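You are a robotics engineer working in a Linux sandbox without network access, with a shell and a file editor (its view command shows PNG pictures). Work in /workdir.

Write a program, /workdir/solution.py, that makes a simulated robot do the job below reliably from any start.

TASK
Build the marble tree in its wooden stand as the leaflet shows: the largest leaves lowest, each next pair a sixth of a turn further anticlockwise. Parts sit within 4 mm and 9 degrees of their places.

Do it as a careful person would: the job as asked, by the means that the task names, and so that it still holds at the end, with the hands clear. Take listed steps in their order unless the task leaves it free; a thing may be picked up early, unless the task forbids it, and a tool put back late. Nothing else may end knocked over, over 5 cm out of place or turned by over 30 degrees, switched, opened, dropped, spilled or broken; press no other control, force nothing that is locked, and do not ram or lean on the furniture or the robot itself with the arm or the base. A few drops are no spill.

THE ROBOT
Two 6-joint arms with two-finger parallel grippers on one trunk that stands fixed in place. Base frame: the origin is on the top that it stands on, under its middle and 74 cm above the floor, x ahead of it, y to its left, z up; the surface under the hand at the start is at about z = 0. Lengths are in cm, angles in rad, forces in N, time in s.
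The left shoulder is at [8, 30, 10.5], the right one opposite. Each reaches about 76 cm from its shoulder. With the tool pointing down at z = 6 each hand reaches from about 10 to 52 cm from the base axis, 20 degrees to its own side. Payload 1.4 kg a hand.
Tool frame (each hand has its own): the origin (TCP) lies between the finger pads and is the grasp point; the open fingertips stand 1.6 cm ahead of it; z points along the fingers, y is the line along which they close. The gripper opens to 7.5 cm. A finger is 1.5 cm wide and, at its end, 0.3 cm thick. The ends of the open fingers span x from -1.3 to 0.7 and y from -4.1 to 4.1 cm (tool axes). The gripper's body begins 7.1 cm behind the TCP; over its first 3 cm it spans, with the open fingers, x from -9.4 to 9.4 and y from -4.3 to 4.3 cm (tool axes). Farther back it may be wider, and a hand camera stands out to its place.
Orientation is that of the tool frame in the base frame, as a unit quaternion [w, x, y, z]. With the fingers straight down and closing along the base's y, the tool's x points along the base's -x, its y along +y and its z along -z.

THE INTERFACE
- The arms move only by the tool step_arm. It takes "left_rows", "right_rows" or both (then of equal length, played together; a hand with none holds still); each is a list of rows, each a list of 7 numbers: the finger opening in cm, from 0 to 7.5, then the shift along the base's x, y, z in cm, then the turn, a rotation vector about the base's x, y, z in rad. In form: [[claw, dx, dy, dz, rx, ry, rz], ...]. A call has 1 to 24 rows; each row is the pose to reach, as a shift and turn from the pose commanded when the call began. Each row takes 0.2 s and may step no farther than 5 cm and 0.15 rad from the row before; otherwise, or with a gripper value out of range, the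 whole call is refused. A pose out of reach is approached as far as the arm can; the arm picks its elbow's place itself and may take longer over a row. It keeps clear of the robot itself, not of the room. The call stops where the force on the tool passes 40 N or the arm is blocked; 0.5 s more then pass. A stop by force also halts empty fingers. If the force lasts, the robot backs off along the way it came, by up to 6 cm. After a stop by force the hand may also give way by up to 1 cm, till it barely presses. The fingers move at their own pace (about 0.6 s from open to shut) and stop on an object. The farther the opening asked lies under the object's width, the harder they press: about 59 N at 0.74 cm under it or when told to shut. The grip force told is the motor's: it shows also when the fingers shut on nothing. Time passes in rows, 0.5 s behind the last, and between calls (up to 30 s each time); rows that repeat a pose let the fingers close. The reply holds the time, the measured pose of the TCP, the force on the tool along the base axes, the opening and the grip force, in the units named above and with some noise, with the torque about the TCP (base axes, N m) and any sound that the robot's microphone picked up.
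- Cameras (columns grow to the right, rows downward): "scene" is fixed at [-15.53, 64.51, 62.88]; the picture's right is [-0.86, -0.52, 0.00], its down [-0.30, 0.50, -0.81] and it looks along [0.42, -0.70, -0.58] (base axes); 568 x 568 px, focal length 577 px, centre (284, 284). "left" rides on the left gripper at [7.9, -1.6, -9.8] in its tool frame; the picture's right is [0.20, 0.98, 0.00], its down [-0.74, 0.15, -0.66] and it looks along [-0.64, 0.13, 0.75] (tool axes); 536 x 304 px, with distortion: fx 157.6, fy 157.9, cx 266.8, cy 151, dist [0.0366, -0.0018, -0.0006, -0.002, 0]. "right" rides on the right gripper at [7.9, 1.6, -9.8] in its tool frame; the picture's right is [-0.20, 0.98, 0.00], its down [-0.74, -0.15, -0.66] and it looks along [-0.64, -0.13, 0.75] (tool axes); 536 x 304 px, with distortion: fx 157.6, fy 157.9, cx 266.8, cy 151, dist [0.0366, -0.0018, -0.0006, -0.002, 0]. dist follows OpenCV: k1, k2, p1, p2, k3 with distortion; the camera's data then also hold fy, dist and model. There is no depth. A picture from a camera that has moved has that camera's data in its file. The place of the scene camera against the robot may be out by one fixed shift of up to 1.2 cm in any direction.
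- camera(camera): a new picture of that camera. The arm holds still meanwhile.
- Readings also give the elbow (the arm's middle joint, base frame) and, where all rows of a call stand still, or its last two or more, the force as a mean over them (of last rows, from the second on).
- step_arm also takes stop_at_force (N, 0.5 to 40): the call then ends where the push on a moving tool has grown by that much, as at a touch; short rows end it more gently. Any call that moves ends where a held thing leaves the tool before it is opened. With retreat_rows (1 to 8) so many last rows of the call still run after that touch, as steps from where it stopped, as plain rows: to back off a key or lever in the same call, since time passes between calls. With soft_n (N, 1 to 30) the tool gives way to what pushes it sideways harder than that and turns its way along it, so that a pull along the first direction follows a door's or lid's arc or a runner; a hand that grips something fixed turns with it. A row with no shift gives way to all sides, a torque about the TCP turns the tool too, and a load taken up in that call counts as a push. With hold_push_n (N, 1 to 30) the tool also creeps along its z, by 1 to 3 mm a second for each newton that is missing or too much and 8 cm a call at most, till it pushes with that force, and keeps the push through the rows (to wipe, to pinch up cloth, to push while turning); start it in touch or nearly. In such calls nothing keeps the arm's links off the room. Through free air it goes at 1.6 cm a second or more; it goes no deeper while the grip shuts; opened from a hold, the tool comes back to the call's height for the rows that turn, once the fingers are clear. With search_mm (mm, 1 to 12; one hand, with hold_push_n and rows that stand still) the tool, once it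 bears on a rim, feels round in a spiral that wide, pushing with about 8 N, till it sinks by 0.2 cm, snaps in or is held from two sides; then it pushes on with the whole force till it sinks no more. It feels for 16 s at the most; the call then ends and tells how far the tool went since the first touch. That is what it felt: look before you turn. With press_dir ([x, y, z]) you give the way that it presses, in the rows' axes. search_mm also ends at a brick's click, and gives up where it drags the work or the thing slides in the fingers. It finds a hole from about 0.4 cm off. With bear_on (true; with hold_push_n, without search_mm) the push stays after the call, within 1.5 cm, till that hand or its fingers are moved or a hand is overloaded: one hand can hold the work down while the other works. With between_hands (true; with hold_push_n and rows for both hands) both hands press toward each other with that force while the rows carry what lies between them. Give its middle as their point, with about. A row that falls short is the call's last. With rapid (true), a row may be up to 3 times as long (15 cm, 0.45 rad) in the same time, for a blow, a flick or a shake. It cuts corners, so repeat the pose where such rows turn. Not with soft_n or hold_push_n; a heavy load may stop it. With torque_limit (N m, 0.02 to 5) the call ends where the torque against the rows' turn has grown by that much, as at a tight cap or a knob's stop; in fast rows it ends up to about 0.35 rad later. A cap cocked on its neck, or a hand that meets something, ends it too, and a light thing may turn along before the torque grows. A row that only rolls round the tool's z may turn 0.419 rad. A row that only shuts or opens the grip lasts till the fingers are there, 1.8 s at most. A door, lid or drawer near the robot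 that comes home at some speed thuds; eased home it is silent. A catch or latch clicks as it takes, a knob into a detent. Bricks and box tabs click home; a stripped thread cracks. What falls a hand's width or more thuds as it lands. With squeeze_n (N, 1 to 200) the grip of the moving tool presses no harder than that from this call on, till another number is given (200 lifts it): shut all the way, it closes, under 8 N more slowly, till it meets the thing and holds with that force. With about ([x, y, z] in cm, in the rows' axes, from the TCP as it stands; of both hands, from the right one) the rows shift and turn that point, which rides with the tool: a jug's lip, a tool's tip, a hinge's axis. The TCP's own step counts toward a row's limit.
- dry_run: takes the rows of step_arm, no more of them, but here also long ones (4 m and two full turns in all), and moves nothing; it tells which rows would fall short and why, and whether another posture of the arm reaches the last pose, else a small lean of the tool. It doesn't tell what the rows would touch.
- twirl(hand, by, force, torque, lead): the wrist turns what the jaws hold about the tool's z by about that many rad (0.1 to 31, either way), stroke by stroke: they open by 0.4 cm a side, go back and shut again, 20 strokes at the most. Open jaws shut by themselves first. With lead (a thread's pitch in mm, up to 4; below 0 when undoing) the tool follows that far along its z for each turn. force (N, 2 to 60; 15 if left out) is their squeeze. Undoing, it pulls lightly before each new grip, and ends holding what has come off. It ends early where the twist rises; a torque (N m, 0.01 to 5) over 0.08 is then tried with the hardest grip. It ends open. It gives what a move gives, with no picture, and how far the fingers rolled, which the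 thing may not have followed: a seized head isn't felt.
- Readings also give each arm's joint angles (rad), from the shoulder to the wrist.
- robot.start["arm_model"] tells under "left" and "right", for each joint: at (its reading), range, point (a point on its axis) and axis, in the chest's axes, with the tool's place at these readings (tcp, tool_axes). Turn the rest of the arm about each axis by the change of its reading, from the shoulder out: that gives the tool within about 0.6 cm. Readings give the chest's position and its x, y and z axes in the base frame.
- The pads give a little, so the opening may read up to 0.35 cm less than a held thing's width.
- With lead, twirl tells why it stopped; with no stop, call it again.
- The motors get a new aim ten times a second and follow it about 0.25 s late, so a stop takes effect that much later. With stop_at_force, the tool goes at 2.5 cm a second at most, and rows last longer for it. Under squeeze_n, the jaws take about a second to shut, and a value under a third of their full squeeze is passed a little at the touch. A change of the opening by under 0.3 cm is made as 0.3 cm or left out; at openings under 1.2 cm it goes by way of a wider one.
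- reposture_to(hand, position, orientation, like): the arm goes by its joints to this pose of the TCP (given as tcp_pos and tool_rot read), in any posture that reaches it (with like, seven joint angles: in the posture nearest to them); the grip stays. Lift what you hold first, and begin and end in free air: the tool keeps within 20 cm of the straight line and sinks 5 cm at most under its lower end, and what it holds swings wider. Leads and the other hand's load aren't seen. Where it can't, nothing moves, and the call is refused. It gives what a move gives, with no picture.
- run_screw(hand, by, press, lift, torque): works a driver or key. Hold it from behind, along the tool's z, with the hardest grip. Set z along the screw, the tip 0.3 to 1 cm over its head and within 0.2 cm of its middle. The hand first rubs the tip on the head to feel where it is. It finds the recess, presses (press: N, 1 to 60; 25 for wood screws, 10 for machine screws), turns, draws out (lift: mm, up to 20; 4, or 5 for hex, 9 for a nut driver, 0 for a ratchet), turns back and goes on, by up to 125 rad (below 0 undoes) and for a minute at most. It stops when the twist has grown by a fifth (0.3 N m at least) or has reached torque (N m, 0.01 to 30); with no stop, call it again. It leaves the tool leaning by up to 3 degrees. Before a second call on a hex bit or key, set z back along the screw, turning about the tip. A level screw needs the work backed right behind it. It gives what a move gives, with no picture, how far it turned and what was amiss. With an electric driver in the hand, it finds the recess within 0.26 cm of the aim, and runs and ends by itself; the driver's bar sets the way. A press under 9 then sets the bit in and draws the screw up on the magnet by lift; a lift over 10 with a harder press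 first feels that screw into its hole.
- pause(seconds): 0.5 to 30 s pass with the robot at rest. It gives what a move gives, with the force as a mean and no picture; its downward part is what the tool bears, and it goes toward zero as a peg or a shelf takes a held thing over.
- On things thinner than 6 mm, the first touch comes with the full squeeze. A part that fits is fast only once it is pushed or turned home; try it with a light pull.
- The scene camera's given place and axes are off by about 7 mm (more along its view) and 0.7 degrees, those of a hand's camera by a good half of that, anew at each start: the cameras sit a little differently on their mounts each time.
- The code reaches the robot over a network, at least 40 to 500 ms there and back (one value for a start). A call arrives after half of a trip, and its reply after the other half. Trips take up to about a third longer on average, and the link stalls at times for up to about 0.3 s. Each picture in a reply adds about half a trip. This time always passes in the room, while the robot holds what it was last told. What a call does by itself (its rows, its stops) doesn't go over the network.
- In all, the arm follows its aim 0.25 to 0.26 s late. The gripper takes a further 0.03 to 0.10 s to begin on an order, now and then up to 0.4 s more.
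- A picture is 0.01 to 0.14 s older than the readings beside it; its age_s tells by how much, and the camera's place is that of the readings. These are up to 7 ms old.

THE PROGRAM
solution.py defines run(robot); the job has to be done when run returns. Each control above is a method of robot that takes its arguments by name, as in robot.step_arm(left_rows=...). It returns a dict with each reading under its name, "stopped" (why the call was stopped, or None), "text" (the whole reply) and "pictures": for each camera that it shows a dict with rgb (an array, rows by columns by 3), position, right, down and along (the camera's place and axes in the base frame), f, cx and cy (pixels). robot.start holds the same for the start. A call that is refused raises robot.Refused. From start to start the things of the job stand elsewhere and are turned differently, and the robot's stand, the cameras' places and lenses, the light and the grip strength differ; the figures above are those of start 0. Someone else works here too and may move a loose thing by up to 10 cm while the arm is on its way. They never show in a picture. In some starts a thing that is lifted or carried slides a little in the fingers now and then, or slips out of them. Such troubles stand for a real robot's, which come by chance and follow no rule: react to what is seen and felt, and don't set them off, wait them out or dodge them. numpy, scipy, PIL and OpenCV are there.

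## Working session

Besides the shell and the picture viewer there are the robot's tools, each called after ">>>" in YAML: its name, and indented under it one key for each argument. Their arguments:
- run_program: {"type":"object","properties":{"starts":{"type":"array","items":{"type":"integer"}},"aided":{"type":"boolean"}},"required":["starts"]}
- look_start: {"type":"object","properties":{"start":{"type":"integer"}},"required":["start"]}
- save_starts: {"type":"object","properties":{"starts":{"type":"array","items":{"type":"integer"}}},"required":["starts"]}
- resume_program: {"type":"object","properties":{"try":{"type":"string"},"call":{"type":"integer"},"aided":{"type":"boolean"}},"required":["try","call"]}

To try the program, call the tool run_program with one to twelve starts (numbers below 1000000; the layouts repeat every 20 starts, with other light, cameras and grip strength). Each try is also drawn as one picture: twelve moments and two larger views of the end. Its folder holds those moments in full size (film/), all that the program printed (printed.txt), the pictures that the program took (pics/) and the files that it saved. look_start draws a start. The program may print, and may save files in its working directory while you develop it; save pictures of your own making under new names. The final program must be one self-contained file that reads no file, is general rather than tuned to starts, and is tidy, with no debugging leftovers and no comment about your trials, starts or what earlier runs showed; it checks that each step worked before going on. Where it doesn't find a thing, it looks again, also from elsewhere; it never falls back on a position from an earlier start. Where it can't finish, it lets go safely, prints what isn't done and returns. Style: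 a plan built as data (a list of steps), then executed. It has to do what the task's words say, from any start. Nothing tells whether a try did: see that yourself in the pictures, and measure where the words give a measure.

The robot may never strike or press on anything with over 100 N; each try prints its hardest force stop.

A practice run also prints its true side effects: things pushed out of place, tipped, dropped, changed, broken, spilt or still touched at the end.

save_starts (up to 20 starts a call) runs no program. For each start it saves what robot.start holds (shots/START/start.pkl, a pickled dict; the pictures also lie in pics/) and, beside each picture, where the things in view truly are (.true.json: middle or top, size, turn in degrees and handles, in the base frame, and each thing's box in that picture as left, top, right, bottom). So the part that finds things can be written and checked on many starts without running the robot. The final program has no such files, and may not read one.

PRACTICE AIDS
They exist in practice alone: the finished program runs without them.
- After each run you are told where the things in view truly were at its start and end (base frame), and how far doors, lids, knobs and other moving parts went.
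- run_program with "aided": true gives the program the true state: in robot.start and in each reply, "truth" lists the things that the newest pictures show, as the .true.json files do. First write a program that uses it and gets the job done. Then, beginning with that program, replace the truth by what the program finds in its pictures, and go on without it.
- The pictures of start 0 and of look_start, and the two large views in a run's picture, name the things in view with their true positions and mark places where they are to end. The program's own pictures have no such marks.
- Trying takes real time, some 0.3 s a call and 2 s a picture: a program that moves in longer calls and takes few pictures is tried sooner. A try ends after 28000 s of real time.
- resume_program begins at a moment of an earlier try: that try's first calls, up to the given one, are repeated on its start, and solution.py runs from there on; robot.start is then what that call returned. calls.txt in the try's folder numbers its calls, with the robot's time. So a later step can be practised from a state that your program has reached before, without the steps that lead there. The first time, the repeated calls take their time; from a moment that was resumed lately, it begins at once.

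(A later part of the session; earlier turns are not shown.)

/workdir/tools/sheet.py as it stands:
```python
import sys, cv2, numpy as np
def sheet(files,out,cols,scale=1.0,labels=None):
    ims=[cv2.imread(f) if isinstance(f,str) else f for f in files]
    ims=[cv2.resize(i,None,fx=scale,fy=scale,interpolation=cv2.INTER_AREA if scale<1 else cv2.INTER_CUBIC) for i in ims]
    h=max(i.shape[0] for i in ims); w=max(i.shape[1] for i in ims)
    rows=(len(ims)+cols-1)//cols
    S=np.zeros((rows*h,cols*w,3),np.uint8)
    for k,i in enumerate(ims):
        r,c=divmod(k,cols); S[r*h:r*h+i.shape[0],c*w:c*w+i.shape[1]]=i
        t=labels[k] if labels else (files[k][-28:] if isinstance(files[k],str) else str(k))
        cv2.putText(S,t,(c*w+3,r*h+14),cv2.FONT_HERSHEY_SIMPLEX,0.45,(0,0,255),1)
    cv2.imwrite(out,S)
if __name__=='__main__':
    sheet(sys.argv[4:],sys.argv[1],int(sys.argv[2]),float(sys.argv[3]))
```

```bash
cd /workdir; cat > tools/base.py <<'E'
import numpy as np, pickle
from scipy.spatial.transform import Rotation as Rot
DOWN=np.array([[-1.,0,0],[0,1,0],[0,0,-1]])
def Rz(a): return Rot.from_rotvec([0,0,a]).as_matrix()
def Ry(a): return Rot.from_rotvec([0,a,0]).as_matrix()
def Rx(a): return Rot.from_rotvec([a,0,0]).as_matrix()
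def q2m(q): return Rot.from_quat([q[1],q[2],q[3],q[0]]).as_matrix()
class Bot:
    def __init__(s,robot):
        s.r=robot; s.last=robot.start; s.claw={'left':7.5,'right':7.5}; s.log=[]
    def pose(s,h): return np.array(s.last[h+'_tcp_pos']),q2m(s.last[h+'_tool_rot'])
    def step(s,h,dp,dr,claw=None,v=4.0,w=0.14,hold=0,**kw):
        if claw is not None: s.claw[h]=claw
        dp=np.array(dp,float); dr=np.array(dr,float)
        n=int(max(1,np.ceil(np.linalg.norm(dp)/v),np.ceil(np.linalg.norm(dr)/w)))
        parts=int(np.ceil(n/20)); n=int(np.ceil(n/parts))
        for p in range(parts):
            rows=[[s.claw[h],*(dp/parts*(k+1)/n),*(dr/parts*(k+1)/n)] for k in range(n)]
            rows+= [rows[-1]]*hold
            s.last=s.r.step_arm(**{h+'_rows':[[float(x) for x in r] for r in rows]},**kw)
            if s.last['stopped']: print('STOP',s.last['stopped']); break
        return s.last
    def goto(s,h,p,R,it=1,**kw):
        for i in range(it):
            p0,R0=s.pose(h)
            s.step(h,np.array(p)-p0,Rot.from_matrix(R@R0.T).as_rotvec(),**kw)
        p0,R0=s.pose(h)
        print(h,'at',p0,'err',np.round(p0-p,2),np.round(np.degrees(Rot.from_matrix(R0@R.T).as_rotvec()),1),'F',s.last[h+'_force'],'q',s.last[h+'_joint angles'])
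    def pic(s,c,tag=''):
        r=s.r.camera(camera=c)
        s.log.append((tag,c,r))
        return r
    def save(s): pickle.dump(s.log,open('log.pkl','wb'))
E
cat > tools/e1.py <<'E'
def run(robot):
    b=Bot(robot)
    b.goto('right',[30,-26,25],Ry(-0.6)@DOWN,it=2)
    print(b.last.keys(), b.last['pictures'].keys()); print(b.last['text'])
    r=b.pic('right'); print(r.keys()); print(r['text']); print(r.get('truth'))
    for y in (-14,-26,-36):
      for z,x in ((22,44),(14,40)):
        b.goto('right',[x,y,z],Ry(-1.0)@DOWN,it=1)
        b.pic('right')
    b.goto('right',[30,-26,20],DOWN,it=1)
    b.goto('right',[29.8,-27.5,8],DOWN,it=2)
    b.pic('right')
    b.goto('right',[29.8,-27.5,4],DOWN,it=2)
    b.pic('right')
    b.goto('right',[29.8,-27.5,12],DOWN,it=1)
    b.goto('right',[35.9,-33.8,7],DOWN,it=2)
    b.pic('right')
    b.goto('right',[29,-20,12],DOWN,it=1)
    b.goto('right',[28.9,-9.1,5],DOWN,it=2)
    b.pic('right')
    b.goto('right',[29,-25,15],DOWN,it=1)
    b.goto('left',[30.8,14.2,12],DOWN,it=2)
    b.pic('left')
    b.goto('left',[30.8,14.2,4],DOWN,it=2)
    b.pic('left')
    b.goto('left',[28,14.2,4],DOWN,it=2)
    b.pic('left')
    b.pic('scene')
    b.save()
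E
cat tools/base.py tools/e1.py > solution.py
```

```text
(no output)
```

>>> run_program:
  starts: [0]
  aided: true

```text
start 0: the program ran to its end; ended at 51 s after 41 calls; force stops 0; side effects: none; picture: runs/003_start0/film.png
truly, at the start (base frame, cm): tree stand middle [28.9, -9.1, 1.4], turned -83.0 degrees; trunk piece middle [23.6, -27.4, 2.3], turned -86.0 degrees; purple leaf pair middle [30.8, 14.2, 1.0], turned -88.0 degrees; trunk piece middle [23.5, -33.6, 2.3], turned -105.0 degrees; blue leaf pair middle [22.2, 26.4, 1.0], turned -81.0 degrees; trunk piece middle [23.4, -39.8, 2.3], turned -69.0 degrees; green leaf pair middle [37.5, 28.2, 1.0], turned -90.0 degrees; trunk piece middle [29.8, -27.5, 2.3], turned -82.0 degrees; yellow leaf pair middle [38.7, 13.0, 1.0], turned -79.0 degrees; trunk piece middle [29.7, -33.7, 2.3], turned -97.0 degrees; orange leaf pair middle [23.3, 11.2, 1.0], turned -92.0 degrees; trunk piece middle [29.6, -39.9, 2.3], turned -74.0 degrees; red leaf pair middle [29.6, 29.4, 1.0], turned -77.0 degrees; pink bud middle [35.9, -33.8, 2.5], turned -81.0 degrees; marble tree leaflet middle [52.1, -26.2, 13.3], turned -90.0 degrees; trunk tray middle [29.7, -33.7, 0.5], turned -91.0 degrees
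truly, at the end (base frame, cm): tree stand middle [28.9, -9.1, 1.4], turned -83.0 degrees; trunk piece middle [23.6, -27.4, 2.3], turned -86.0 degrees; purple leaf pair middle [30.8, 14.2, 1.0], turned -88.0 degrees; trunk piece middle [23.5, -33.6, 2.3], turned -105.0 degrees; blue leaf pair middle [22.2, 26.4, 1.0], turned -81.0 degrees; trunk piece middle [23.4, -39.8, 2.3], turned -69.0 degrees; green leaf pair middle [37.5, 28.2, 1.0], turned -90.0 degrees; trunk piece middle [29.8, -27.5, 2.3], turned -82.0 degrees; yellow leaf pair middle [38.7, 13.0, 1.0], turned -79.0 degrees; trunk piece middle [29.7, -33.7, 2.3], turned -97.0 degrees; orange leaf pair middle [23.3, 11.2, 1.0], turned -92.0 degrees; trunk piece middle [29.6, -39.9, 2.3], turned -74.0 degrees; red leaf pair middle [29.6, 29.4, 1.0], turned -77.0 degrees; pink bud middle [35.9, -33.8, 2.5], turned -81.0 degrees; leaf tray middle [30.4, 20.3, 0.5], turned -85.0 degrees; trunk tray middle [29.7, -33.7, 0.5], turned -91.0 degrees
7, -33.7, 0.5], 'size': [20.0, 20.0, 0.9], 'yaw': -91.0, 'tilt': 0, 'foot_top_z': [0.0, 0.9]}]
right at [ 43.71 -14.27  22.7 ] err [-0.29 -0.27  0.7 ] [ 0.2 -0.7 -0. ] F [0.2, -0.7, -0.5] q [0.545, -0.103, 0.0, 1.801, 0.504, 2.025, 0.312]
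right at [ 40.27 -13.86  13.45] err [ 0.27  0.14 -0.55] [-0.4  0.6 -0.2] F [1.7, 0.4, 0.3] q [0.62, -0.164, 0.0, 2.201, 0.216, 2.084, 0.372]
right at [ 43.89 -25.63  21.45] err [-0.11  0.37 -0.55] [ 0.2 -0.2 -0.1] F [-0.7, -0.1, -1.1] q [0.164, -0.26, 0.0, 1.986, 0.417, 1.709, 0.093]
right at [ 40.08 -26.23  14.69] err [ 0.08 -0.23  0.69] [-0.1  0.1 -0.1] F [0.8, 0.8, -0.4] q [0.166, -0.405, 0.0, 2.349, 0.204, 1.712, 0.089]
right at [ 43.95 -35.87  21.75] err [-0.05  0.13 -0.25] [-0.2 -0.7  0.1] F [-0.9, 0.3, -1.1] q [-0.22, -0.25, 0.0, 1.974, 0.417, 1.382, -0.124]
right at [ 40.24 -36.27  14.05] err [ 0.24 -0.27  0.05] [ 0.2  0.5 -0.1] F [-0.2, -0.3, 0.1] q [-0.269, -0.365, 0.0, 2.342, 0.188, 1.346, -0.147]
right at [ 30.33 -26.79  19.22] err [ 0.33 -0.79 -0.78] [ 0.6 -4.2  0.2] F [-1.0, -0.3, -1.8] q [0.11, 0.028, 0.0, 1.517, 1.52, 1.569, 0.106]
right at [ 29.77 -27.53   7.98] err [-0.03 -0.03 -0.02] [-0.1  0.   0. ] F [0.3, -0.2, 0.2] q [0.089, 0.059, 0.0, 1.946, 1.138, 1.573, 0.089]
right at [ 29.57 -27.52   3.73] err [-0.23 -0.02 -0.27] [-0.1  0.6  0. ] F [0.5, 0.3, 0.7] q [0.089, 0.106, 0.0, 2.072, 0.974, 1.571, 0.089]
right at [ 29.56 -27.55  11.41] err [-0.24 -0.05 -0.59] [-0.2  1.3  0. ] F [-1.2, -0.3, -1.6] q [0.089, 0.054, 0.0, 1.817, 1.293, 1.573, 0.089]
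right at [ 35.89 -33.84   7.02] err [-0.01 -0.04  0.02] [ 0.  -0.1 -0.1] F [-1.4, 0.7, 0.3] q [-0.112, 0.295, 0.0, 1.703, 1.141, 1.571, -0.11]
right at [ 29.63 -20.    11.76] err [ 0.63  0.   -0.24] [ 0.6  0.  -0.1] F [-0.4, -0.8, -0.8] q [0.337, 0.094, 0.0, 1.758, 1.288, 1.56, 0.339]
right at [28.85 -9.03  4.95] err [-0.05  0.07 -0.05] [0.1 0.2 0. ] F [-0.3, -0.1, -0.7] q [0.653, 0.312, 0.0, 1.766, 1.065, 1.567, 0.654]
right at [ 29.17 -24.56  14.47] err [ 0.17  0.44 -0.53] [-0.5  0.2  0.1] F [-0.5, -0.5, -1.3] q [0.199, 0.038, 0.0, 1.707, 1.4, 1.578, 0.197]
left at [30.72 14.18 11.99] err [-0.08 -0.02 -0.01] [0.  0.2 0.2] F [1.4, -1.1, 0.5] q [0.496, 0.229, 0.0, 1.59, 1.326, 1.569, 0.499]
left at [30.78 14.1   3.88] err [-0.02 -0.1  -0.12] [ 0.1 -0.2  0.1] F [-0.2, 1.2, 0.9] q [0.499, 0.278, 0.0, 1.854, 1.007, 1.574, 0.501]
left at [27.94 14.2   3.97] err [-0.06  0.   -0.03] [ 0.1 -0.1  0.1] F [0.6, 0.0, 0.3] q [0.541, 0.188, 0.0, 1.963, 0.99, 1.573, 0.543]
```

```bash
cd /workdir; ls runs/003_start0 runs/003_start0/*/; head -c 2500 runs/003_start0/printed.txt; cat runs/003_start0/calls.txt | head -20; python tools/sheet.py view/a.png 3 1.2 runs/003_start0/pics/*.png
```

```text
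runs/003_start0:
calls.txt
film
film.png
log.pkl
pics
printed.txt
solution.py

runs/003_start0/film/:
00_0s.png
01_6s.png
02_11s.png
03_17s.png
04_23s.png
05_29s.png
06_29s.png
07_34s.png
08_40s.png
09_45s.png
10_50s.png
11_51s.png

runs/003_start0/pics/:
000_left.json
000_left.png
000_right.json
000_right.png
000_scene.json
000_scene.png
003_right.json
003_right.png
006_right.json
006_right.png
008_right.json
008_right.png
010_right.json
010_right.png
013_right.json
013_right.png
015_right.json
015_right.png
018_right.json
018_right.png
023_right.json
023_right.png
026_right.json
026_right.png
031_right.json
031_right.png
036_right.json
036_right.png
041_left.json
041_left.png
045_left.json
045_left.png
048_left.json
048_left.png
049_scene.json
049_scene.png
right at [ 29.97 -25.91  25.01] err [-0.03  0.09  0.01] [ 0.   0.1 -0.1] F [0.4, -0.3, 0.3] q [0.216, -0.368, 0.0, 1.67, 1.25, 1.691, 0.182]
dict_keys(['stopped', 'text', 'time', 'left_tcp_pos', 'left_tool_rot', 'left_force', 'left_wrist_torque', 'left_grip_width', 'left_gripper_force', 'left_joint angles', 'left_elbow', 'right_tcp_pos', 'right_tool_rot', 'right_force', 'right_wrist_torque', 'right_grip_width', 'right_gripper_force', 'right_joint angles', 'right_elbow', "right joints allow a turn about the tool's z of", 'chest position', 'chest axes', 'truth', 'pictures']) dict_keys([])
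time: 2.9
left_tcp_pos: [39.56, 29.51, 11.75]
left_tool_rot: [-0.005, 0.0, 1.0, -0.003]
left_force: [0.5, -0.4, -0.2]
left_wrist_torque: [0.01, 0.0, 0.0]
left_grip_width: 7.51
left_gripper_force: 0.1
left_joint angles: [0.009, 0.429, 0.0, 1.332, 1.389, 1.564, 0.01]
left_elbow: [19.0, 29.9, 34.52]
right_tcp_pos: [29.97, -25.91, 25.01]
right_tool_rot: [0.295, 0.001, 0.956, 0.0]
right_force: [0.4, -0.3, 0.3]
right_wrist_torque: [0.03, 0.04, 0.01]
right_grip_width: 7.51
right_gripper_force: 0.0
right_joint angles: [0.216, -0.368, 0.0, 1.67, 1.25, 1.691, 0.182]
right_elbow: [-1.3, -31.59, 35.08]
right joints allow a turn about the tool's z of: [1.92, -2.443]
chest position: [-0.01, 0.0, 10.5]
chest axes: [[1.0, 0.0, 0.0], [0.0, 1.0, 0.0], [0.0, 0.0, 1.0]]
dict_keys(['stopped', 'text', 'taken', 'truth', 'pictures'])
taken
[{'name': 'tree stand', 'centre': [28.9, -9.1, 1.4], 'size': [19.0, 19.3, 2.7], 'yaw': -83.0, 'tilt': 0, 'foot_top_z': [0.0, 2.7]}, {'name': 'trunk piece', 'centre': [23.6, -27.4, 2.3], 'size': [2.8, 2.8, 3.7], 'yaw': -86.0, 'tilt': 0, 'foot_top_z': [0.4, 4.1]}, {'name': 'purple leaf pair', 'centre': [30.8, 14.2, 1.0], 'size': [15.4, 4.7, 1.2], 'yaw': -88.0, 'tilt': 0, 'foot_top_z': [0.4, 1.6]}, {'name': 'trunk piece', 'centre': [23.5, -33.6, 2.3], 'size': [2.8, 2.8, 3.7], 'yaw': -105.0, 'tilt': 0, 'foot_top_z': [0.4, 4.1]}, {'name': 'blue leaf pair', 'centre': [22.2, 26.4, 1.0], 'size': [14.2, 4.4, 1.2], 'yaw': -81.0, 'tilt': 0, 'foot_top_z': [0.4, 1.6]}, {'name': 'trunk piece', 'centre': [23.4, -39.8, 2.3], 'size': [2.8, 2.8, 3.7], 'yaw': -69.0, 'tilt': 0, 'foot_top_z': [0.4, 4.1]}, {'name': 'green leaf pair', 'centre': [37.5, 28.2, 1.0], 'size': [13.0, 4.0, 1.2], 'yaw': -90.0, 'tilt': 0, 'foot_top_z': [0.4, 1.6]}, {'name': 'trunk piece', 'centre': [29.8, -27.5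, 2.3], 'size': [2.8, 2.8, 3.7], 'yaw': -82.0, 'tilt': 0, 'foot_top_z': [0.4, 4.1]}, {'name': 'yellow1 1.8 s step_arm
2 2.9 s step_arm
3 3.4 s camera
4 5.6 s step_arm
5 6.0 s camera
6 7.8 s step_arm
7 8.3 s camera
8 10.3 s step_arm
9 10.7 s camera
10 12.5 s step_arm
11 13.0 s camera
12 15.0 s step_arm
13 15.4 s camera
14 17.4 s step_arm
15 17.9 s camera
16 20.7 s step_arm
17 22.2 s step_arm
18 23.4 s step_arm
19 23.9 s camera
20 25.3 s step_arm
```

View /workdir/runs/003_start0/film.png

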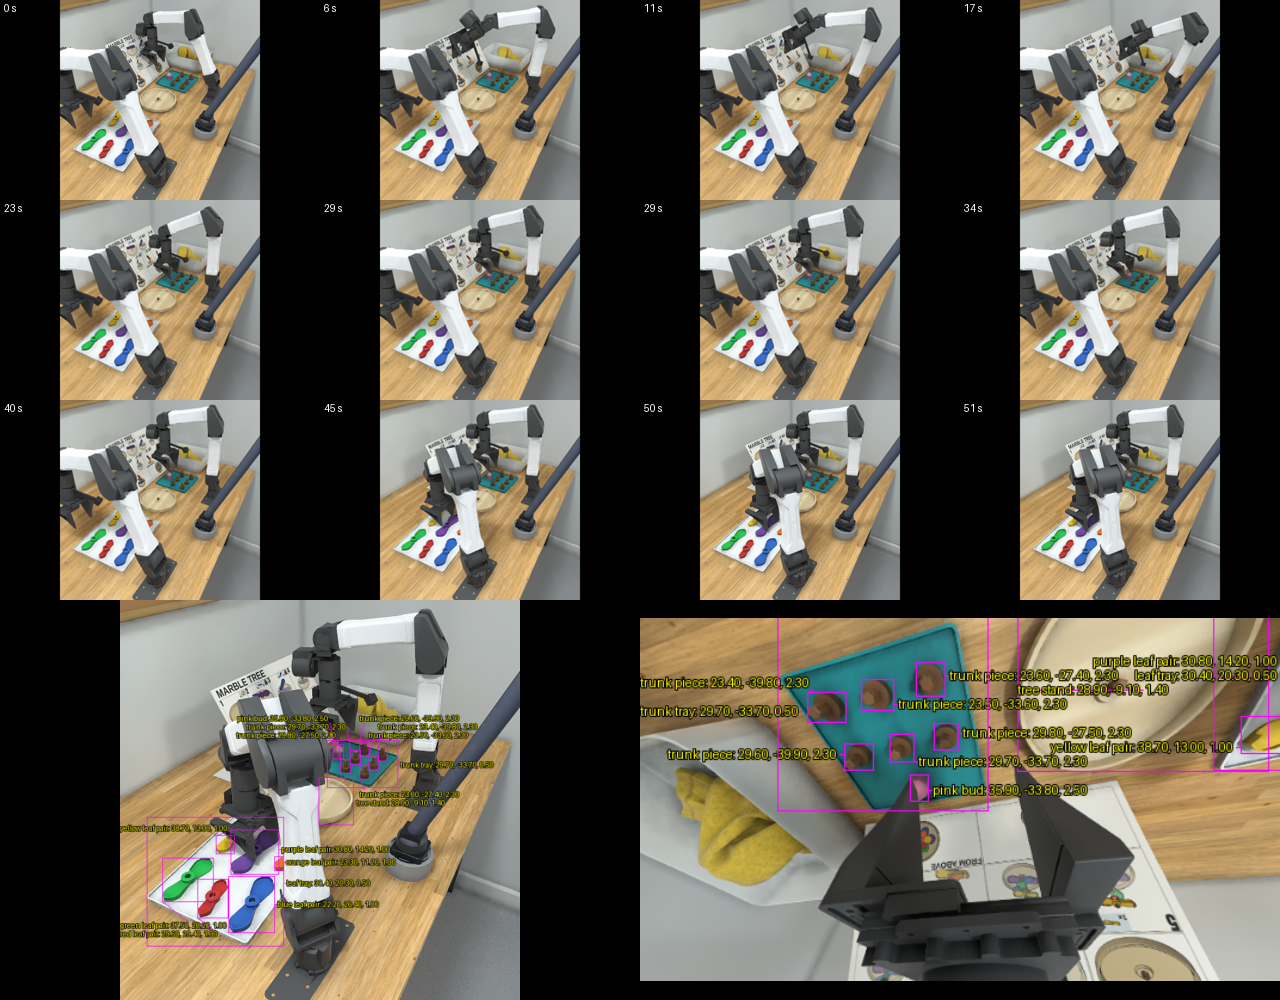

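View /workdir/view/a.png

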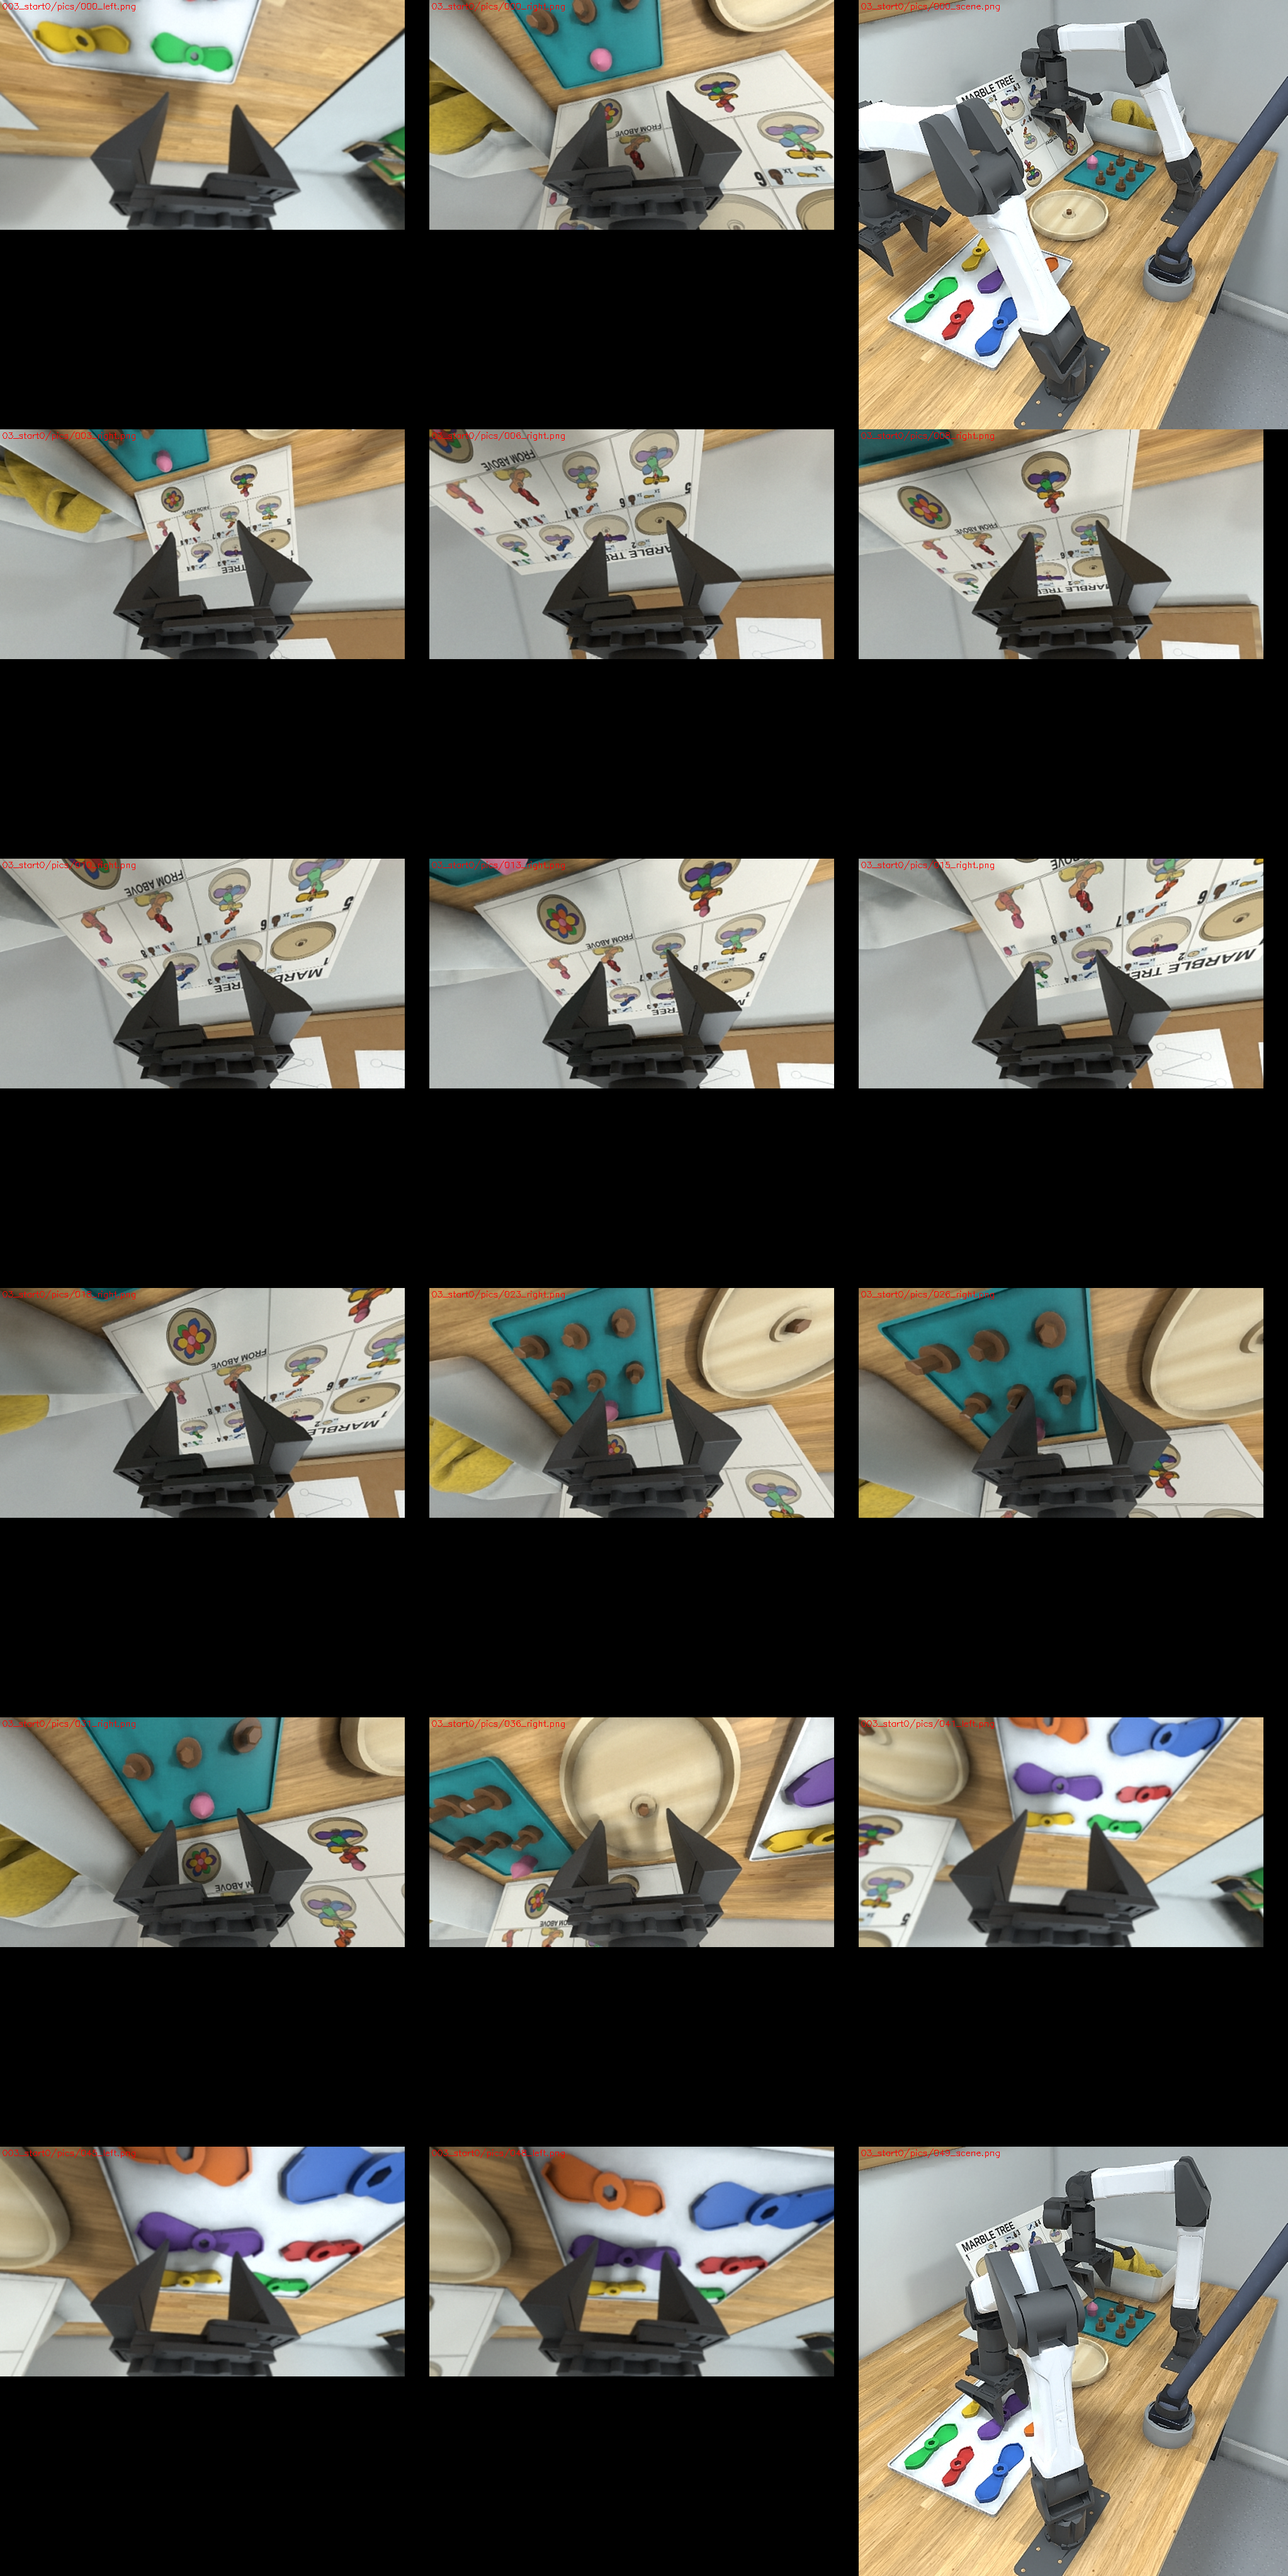

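```bash
cd /workdir; cat > tools/cam.py <<'E'
import numpy as np, cv2, json
def load(path):
    c=json.load(open(path+'.json')); c['rgb']=cv2.imread(path+'.png')[:,:,::-1].copy(); return c
def project(c,P):
    R=np.array([c['right'],c['down'],c['along']]); X=(np.asarray(P,float)-c['position'])@R.T
    x=X[...,0]/X[...,2]; y=X[...,1]/X[...,2]
    if 'dist' in c:
        k1,k2,p1,p2,k3=c['dist']; r2=x*x+y*y; g=1+k1*r2+k2*r2*r2+k3*r2**3
        x,y=x*g+2*p1*x*y+p2*(r2+2*x*x), y*g+p1*(r2+2*y*y)+2*p2*x*y
    return np.stack([c['f']*x+c['cx'],c.get('fy',c['f'])*y+c['cy']],-1)
def warp(c,o,u,v,nu,nv):
    j,i=np.meshgrid(np.arange(nu),np.arange(nv))
    P=np.array(o)+j[...,None]*np.array(u)+i[...,None]*np.array(v)
    m=project(c,P).astype(np.float32)
    return cv2.remap(c['rgb'],m[...,0],m[...,1],cv2.INTER_CUBIC)
E
python - <<'E'
import sys; sys.path.insert(0,'tools')
from cam import *
from sheet import sheet
ims=[]
dn=np.array([-0.42,0,-0.907]); 
for n in ['010_right','006_right','015_right','013_right']:
    c=load('runs/003_start0/pics/'+n)
    o=np.array([42.5,-26.2+23,0])-dn*32
    ims.append(warp(c,o,[0,-0.05,0],dn*0.05,920,660)[:,:,::-1].copy())
sheet(ims,'view/a.png',2,0.9)
E
```

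```text
(no output)
```

View /workdir/view/a.png

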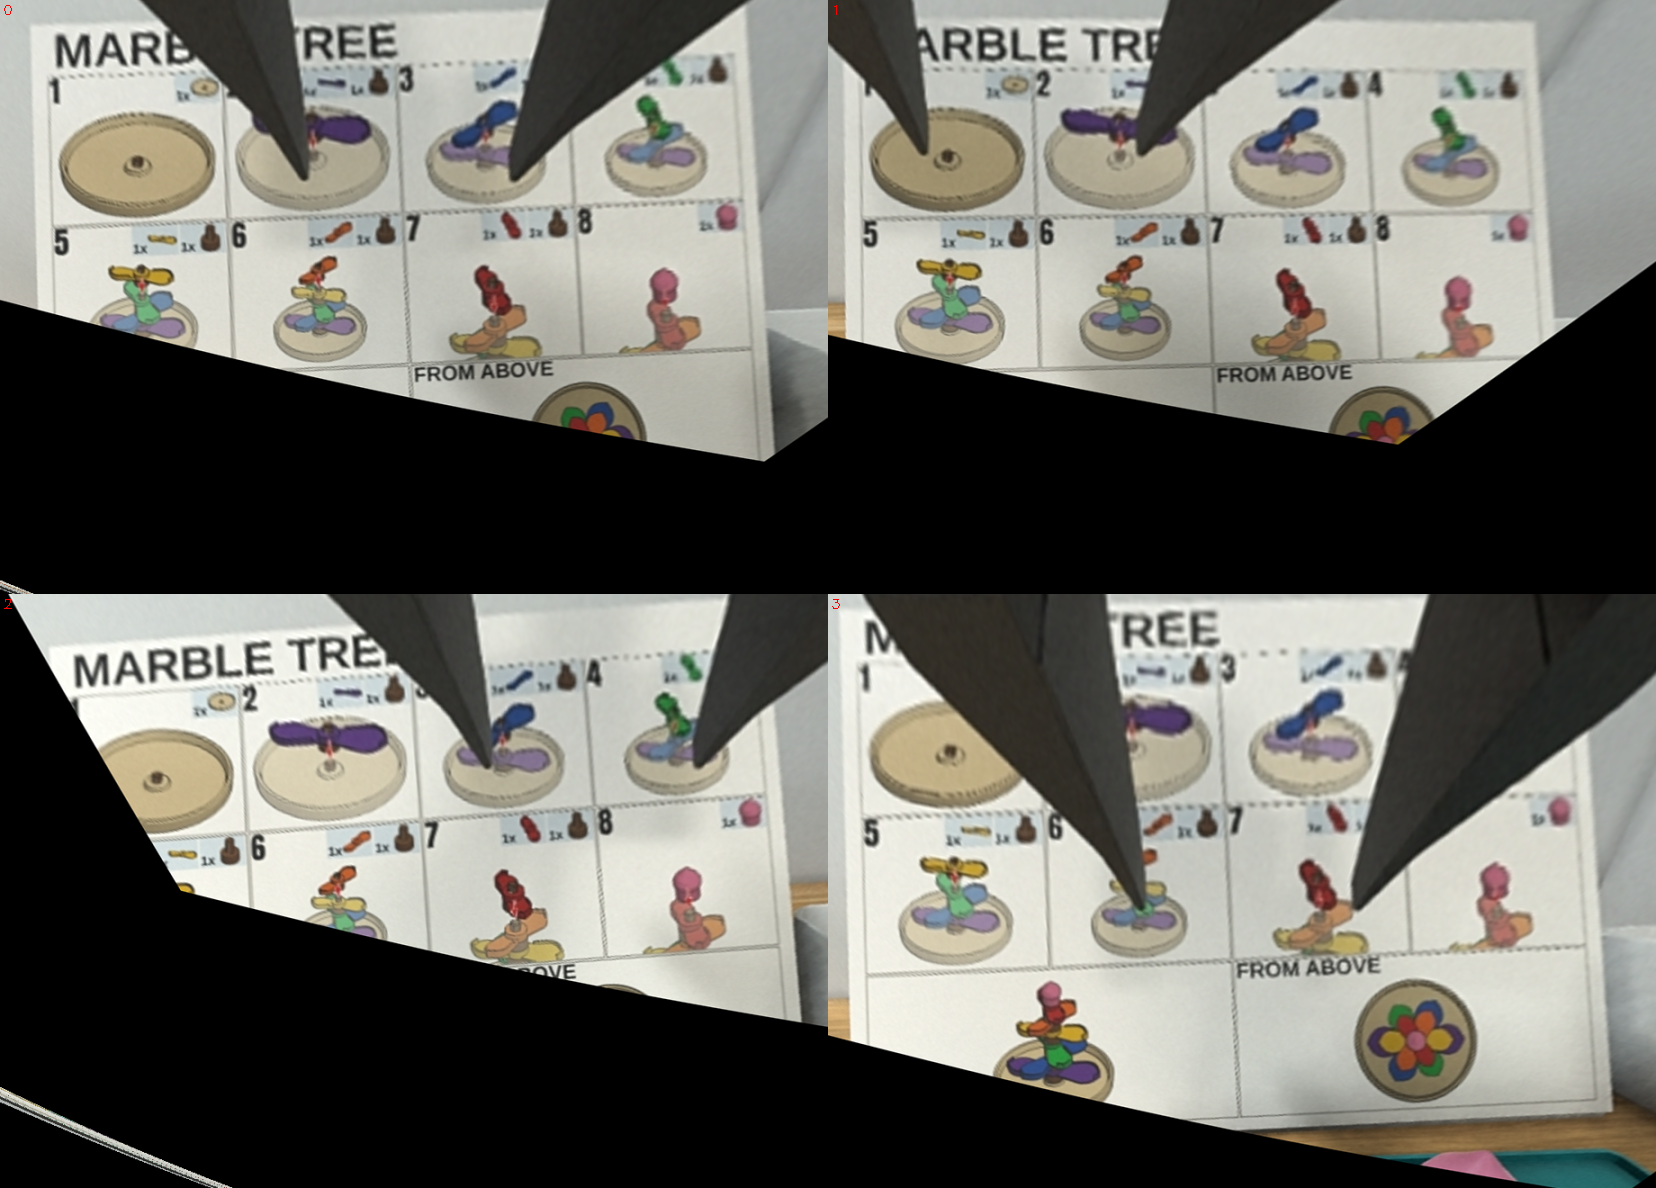

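```bash
cd /workdir; cat > tools/e1.py <<'E'
def run(robot):
    b=Bot(robot)
    R=Ry(-1.0)@DOWN
    b.goto('right',[34,-26,22],R,it=1)
    up=np.array([0.42,0,0.907]); n=np.array([-0.907,0,0.42])
    for y,s in ((-20,25),(-30,25),(-40,25),(-40,18),(-30,18),(-20,18),(-16,12)):
        p=np.array([42.5,y,0])+up*s+n*3.8
        b.goto('right',p,R,it=1)
        b.pic('right')
    b.goto('right',[30,-26,20],DOWN,it=1)
    for p,t in (([29.8,-27.5,6.8],0),([34,-27.5,6.8],0),([31,-27.5,6.8],0.5),([29,-27.5,6.8],0.5),([26,-27.5,8],-0.5),([30,-27.5,9],-0.8)):
        b.goto('right',p,Ry(t)@DOWN,it=2)
        b.pic('right')
    b.goto('right',[29,-15,12],DOWN,it=1)
    for p,t in (([33,-9,4.5],0),([31,-9,5],-0.5),([33,-9,7],-0.85)):
        b.goto('right',p,Ry(t)@DOWN,it=2)
        b.pic('right')
    b.goto('right',[33,0,12],DOWN,it=1)
    for p,t in (([35,12,4.5],0),([38,12,5],0),([33,12,5],-0.5),([35,12,7],-0.85)):
        b.goto('right',p,Ry(t)@Rz(0.0)@DOWN,it=2)
        b.pic('right')
    b.save()
E
cat tools/base.py tools/e1.py > solution.py
```

```text
(no output)
```

>>> run_program:
  starts: [0]
  aided: true

```text
start 0: the program ran to its end; ended at 71 s after 57 calls; force stops 0; side effects: none; picture: runs/004_start0/film.png
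truly, at the start (base frame, cm): tree stand middle [28.9, -9.1, 1.4], turned -83.0 degrees; trunk piece middle [23.6, -27.4, 2.3], turned -86.0 degrees; purple leaf pair middle [30.8, 14.2, 1.0], turned -88.0 degrees; trunk piece middle [23.5, -33.6, 2.3], turned -105.0 degrees; blue leaf pair middle [22.2, 26.4, 1.0], turned -81.0 degrees; trunk piece middle [23.4, -39.8, 2.3], turned -69.0 degrees; green leaf pair middle [37.5, 28.2, 1.0], turned -90.0 degrees; trunk piece middle [29.8, -27.5, 2.3], turned -82.0 degrees; yellow leaf pair middle [38.7, 13.0, 1.0], turned -79.0 degrees; trunk piece middle [29.7, -33.7, 2.3], turned -97.0 degrees; orange leaf pair middle [23.3, 11.2, 1.0], turned -92.0 degrees; trunk piece middle [29.6, -39.9, 2.3], turned -74.0 degrees; red leaf pair middle [29.6, 29.4, 1.0], turned -77.0 degrees; pink bud middle [35.9, -33.8, 2.5], turned -81.0 degrees; marble tree leaflet middle [52.1, -26.2, 13.3], turned -90.0 degrees; trunk tray middle [29.7, -33.7, 0.5], turned -91.0 degrees
truly, at the end (base frame, cm): tree stand middle [28.9, -9.1, 1.4], turned -83.0 degrees; trunk piece middle [23.6, -27.4, 2.3], turned -86.0 degrees; purple leaf pair middle [30.8, 14.2, 1.0], turned -88.0 degrees; trunk piece middle [23.5, -33.6, 2.3], turned -105.0 degrees; blue leaf pair middle [22.2, 26.4, 1.0], turned -81.0 degrees; trunk piece middle [23.4, -39.8, 2.3], turned -69.0 degrees; green leaf pair middle [37.5, 28.2, 1.0], turned -90.0 degrees; trunk piece middle [29.8, -27.5, 2.3], turned -82.0 degrees; yellow leaf pair middle [38.7, 13.0, 1.0], turned -79.0 degrees; trunk piece middle [29.7, -33.7, 2.3], turned -97.0 degrees; orange leaf pair middle [23.3, 11.2, 1.0], turned -92.0 degrees; trunk piece middle [29.6, -39.9, 2.3], turned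 -74.0 degrees; red leaf pair middle [29.6, 29.4, 1.0], turned -77.0 degrees; pink bud middle [35.9, -33.8, 2.5], turned -81.0 degrees; leaf tray middle [30.4, 20.3, 0.5], turned -85.0 degrees; marble tree leaflet middle [52.8, -26.2, 13.3], turned -89.0 degrees
 [ 46.29 -20.03  17.63] err [-0.32 -0.03 -0.29] [-0.4 -0.2 -0.1] F [-0.5, -0.7, -0.1] q [0.339, -0.11, 0.0, 2.014, 0.262, 1.859, 0.183]
right at [ 44.53 -15.97  13.26] err [0.44 0.03 0.78] [ 0.6 -1.   0.1] F [0.5, -0.4, 1.3] q [0.48, -0.086, 0.0, 2.171, 0.091, 1.969, 0.274]
right at [ 30.52 -25.24  18.71] err [ 0.52  0.76 -1.29] [-0.5 -3.3  0.1] F [-0.8, 0.3, -1.1] q [0.173, 0.058, 0.0, 1.51, 1.52, 1.588, 0.171]
right at [ 29.71 -27.57   6.68] err [-0.09 -0.07 -0.12] [-0.1  0.2 -0.1] F [0.4, -0.4, 0.1] q [0.087, 0.07, 0.0, 1.988, 1.087, 1.573, 0.087]
right at [ 33.99 -27.53   6.7 ] err [-0.01 -0.03 -0.1 ] [0.1 0.3 0.1] F [0.5, 1.0, 0.8] q [0.077, 0.23, 0.0, 1.801, 1.117, 1.569, 0.075]
right at [ 32.06 -27.36   6.89] err [1.06 0.14 0.09] [ 0.3 -5.2  0.2] F [-0.9, 0.1, -0.1] q [0.07, 0.527, 0.0, 1.531, 1.492, 1.539, 0.061]
right at [ 28.86 -27.59   5.83] err [-0.14 -0.09 -0.97] [-0.1  1.6 -0.1] F [0.2, 0.9, 0.1] q [0.068, 0.527, 0.0, 1.646, 1.496, 1.536, 0.061]
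right at [ 25.97 -27.51   8.09] err [-0.03 -0.01  0.09] [ 0.  -0.2 -0.1] F [1.4, 0.5, 0.3] q [0.157, -0.592, 0.0, 2.447, 0.787, 1.648, 0.14]
right at [ 30.02 -27.49   8.99] err [ 0.02  0.01 -0.01] [-0.2  0.1 -0.2] F [0.4, -0.7, 1.0] q [0.169, -0.698, 0.0, 2.58, 0.471, 1.696, 0.12]
right at [ 28.78 -15.4   11.82] err [-0.22 -0.4  -0.18] [ 0.1 -0.9  0. ] F [-1.7, -1.0, -1.6] q [0.496, 0.126, 0.0, 1.717, 1.285, 1.578, 0.496]
right at [33.25 -8.87  4.48] err [ 0.25  0.13 -0.02] [0.  0.  0.1] F [-2.0, -1.3, -0.7] q [0.59, 0.45, 0.0, 1.59, 1.1, 1.571, 0.586]
right at [30.92 -8.89  5.04] err [-0.08  0.11  0.04] [ 0.3  0.  -0.1] F [0.5, -0.5, 0.1] q [0.791, 0.04, 0.0, 2.103, 0.628, 1.915, 0.726]
right at [33.07 -8.94  7.05] err [0.07 0.06 0.05] [-0.  -0.3  0.1] F [0.5, 0.1, 0.1] q [0.881, -0.091, 0.0, 2.29, 0.309, 2.192, 0.67]
right at [32.98  0.13 12.38] err [-0.02  0.13  0.38] [ 0.9 -1.9  0.6] F [-1.1, -0.5, -1.1] q [0.771, 0.649, 0.0, 0.962, 1.494, 1.583, 0.761]
right at [34.54  5.17  8.84] err [-0.46 -6.83  4.34] [ 2.5 -2.8 -0.1] F [-1.2, -2.5, -0.6] q [0.82, 0.859, 0.0, 0.742, 1.478, 1.576, 0.822]
right at [34.76  5.7   8.38] err [-3.24 -6.3   3.38] [ 2.6 -2.9 -0.2] F [-0.9, -2.8, -1.5] q [0.824, 0.885, 0.0, 0.714, 1.475, 1.576, 0.827]
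right at [33.   12.16  4.53] err [ 0.    0.16 -0.47] [-0.  -0.3 -0.4] F [0.4, 0.8, 0.6] q [1.075, 0.798, 0.0, 1.035, 1.054, 2.011, 1.025]
right at [35.02 12.    7.22] err [0.02 0.   0.22] [0.4 0.  0.2] F [-0.1, -0.7, -0.4] q [1.136, 0.648, 0.0, 1.297, 0.744, 2.316, 0.956]
```

```bash
cd /workdir; python - <<'E'
import sys,glob; sys.path.insert(0,'tools')
from cam import *
from sheet import sheet
fs=sorted(glob.glob('runs/004_start0/pics/0*_right.png'))[1:]
print(fs)
ims=[cv2.imread(f)[0:150,140:400][::-1,::-1].copy() for f in fs[:7]]
sheet(ims,'view/a.png',2,3)
ims=[cv2.imread(f)[0:170,130:420].copy() for f in fs[7:]]
sheet(ims,'view/b.png',3,2)
E
```

```text
['runs/004_start0/pics/003_right.png', 'runs/004_start0/pics/006_right.png', 'runs/004_start0/pics/008_right.png', 'runs/004_start0/pics/010_right.png', 'runs/004_start0/pics/013_right.png', 'runs/004_start0/pics/015_right.png', 'runs/004_start0/pics/017_right.png', 'runs/004_start0/pics/022_right.png', 'runs/004_start0/pics/026_right.png', 'runs/004_start0/pics/029_right.png', 'runs/004_start0/pics/033_right.png', 'runs/004_start0/pics/037_right.png', 'runs/004_start0/pics/040_right.png', 'runs/004_start0/pics/046_right.png', 'runs/004_start0/pics/049_right.png', 'runs/004_start0/pics/053_right.png', 'runs/004_start0/pics/058_right.png', 'runs/004_start0/pics/061_right.png', 'runs/004_start0/pics/065_right.png', 'runs/004_start0/pics/068_right.png']
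```

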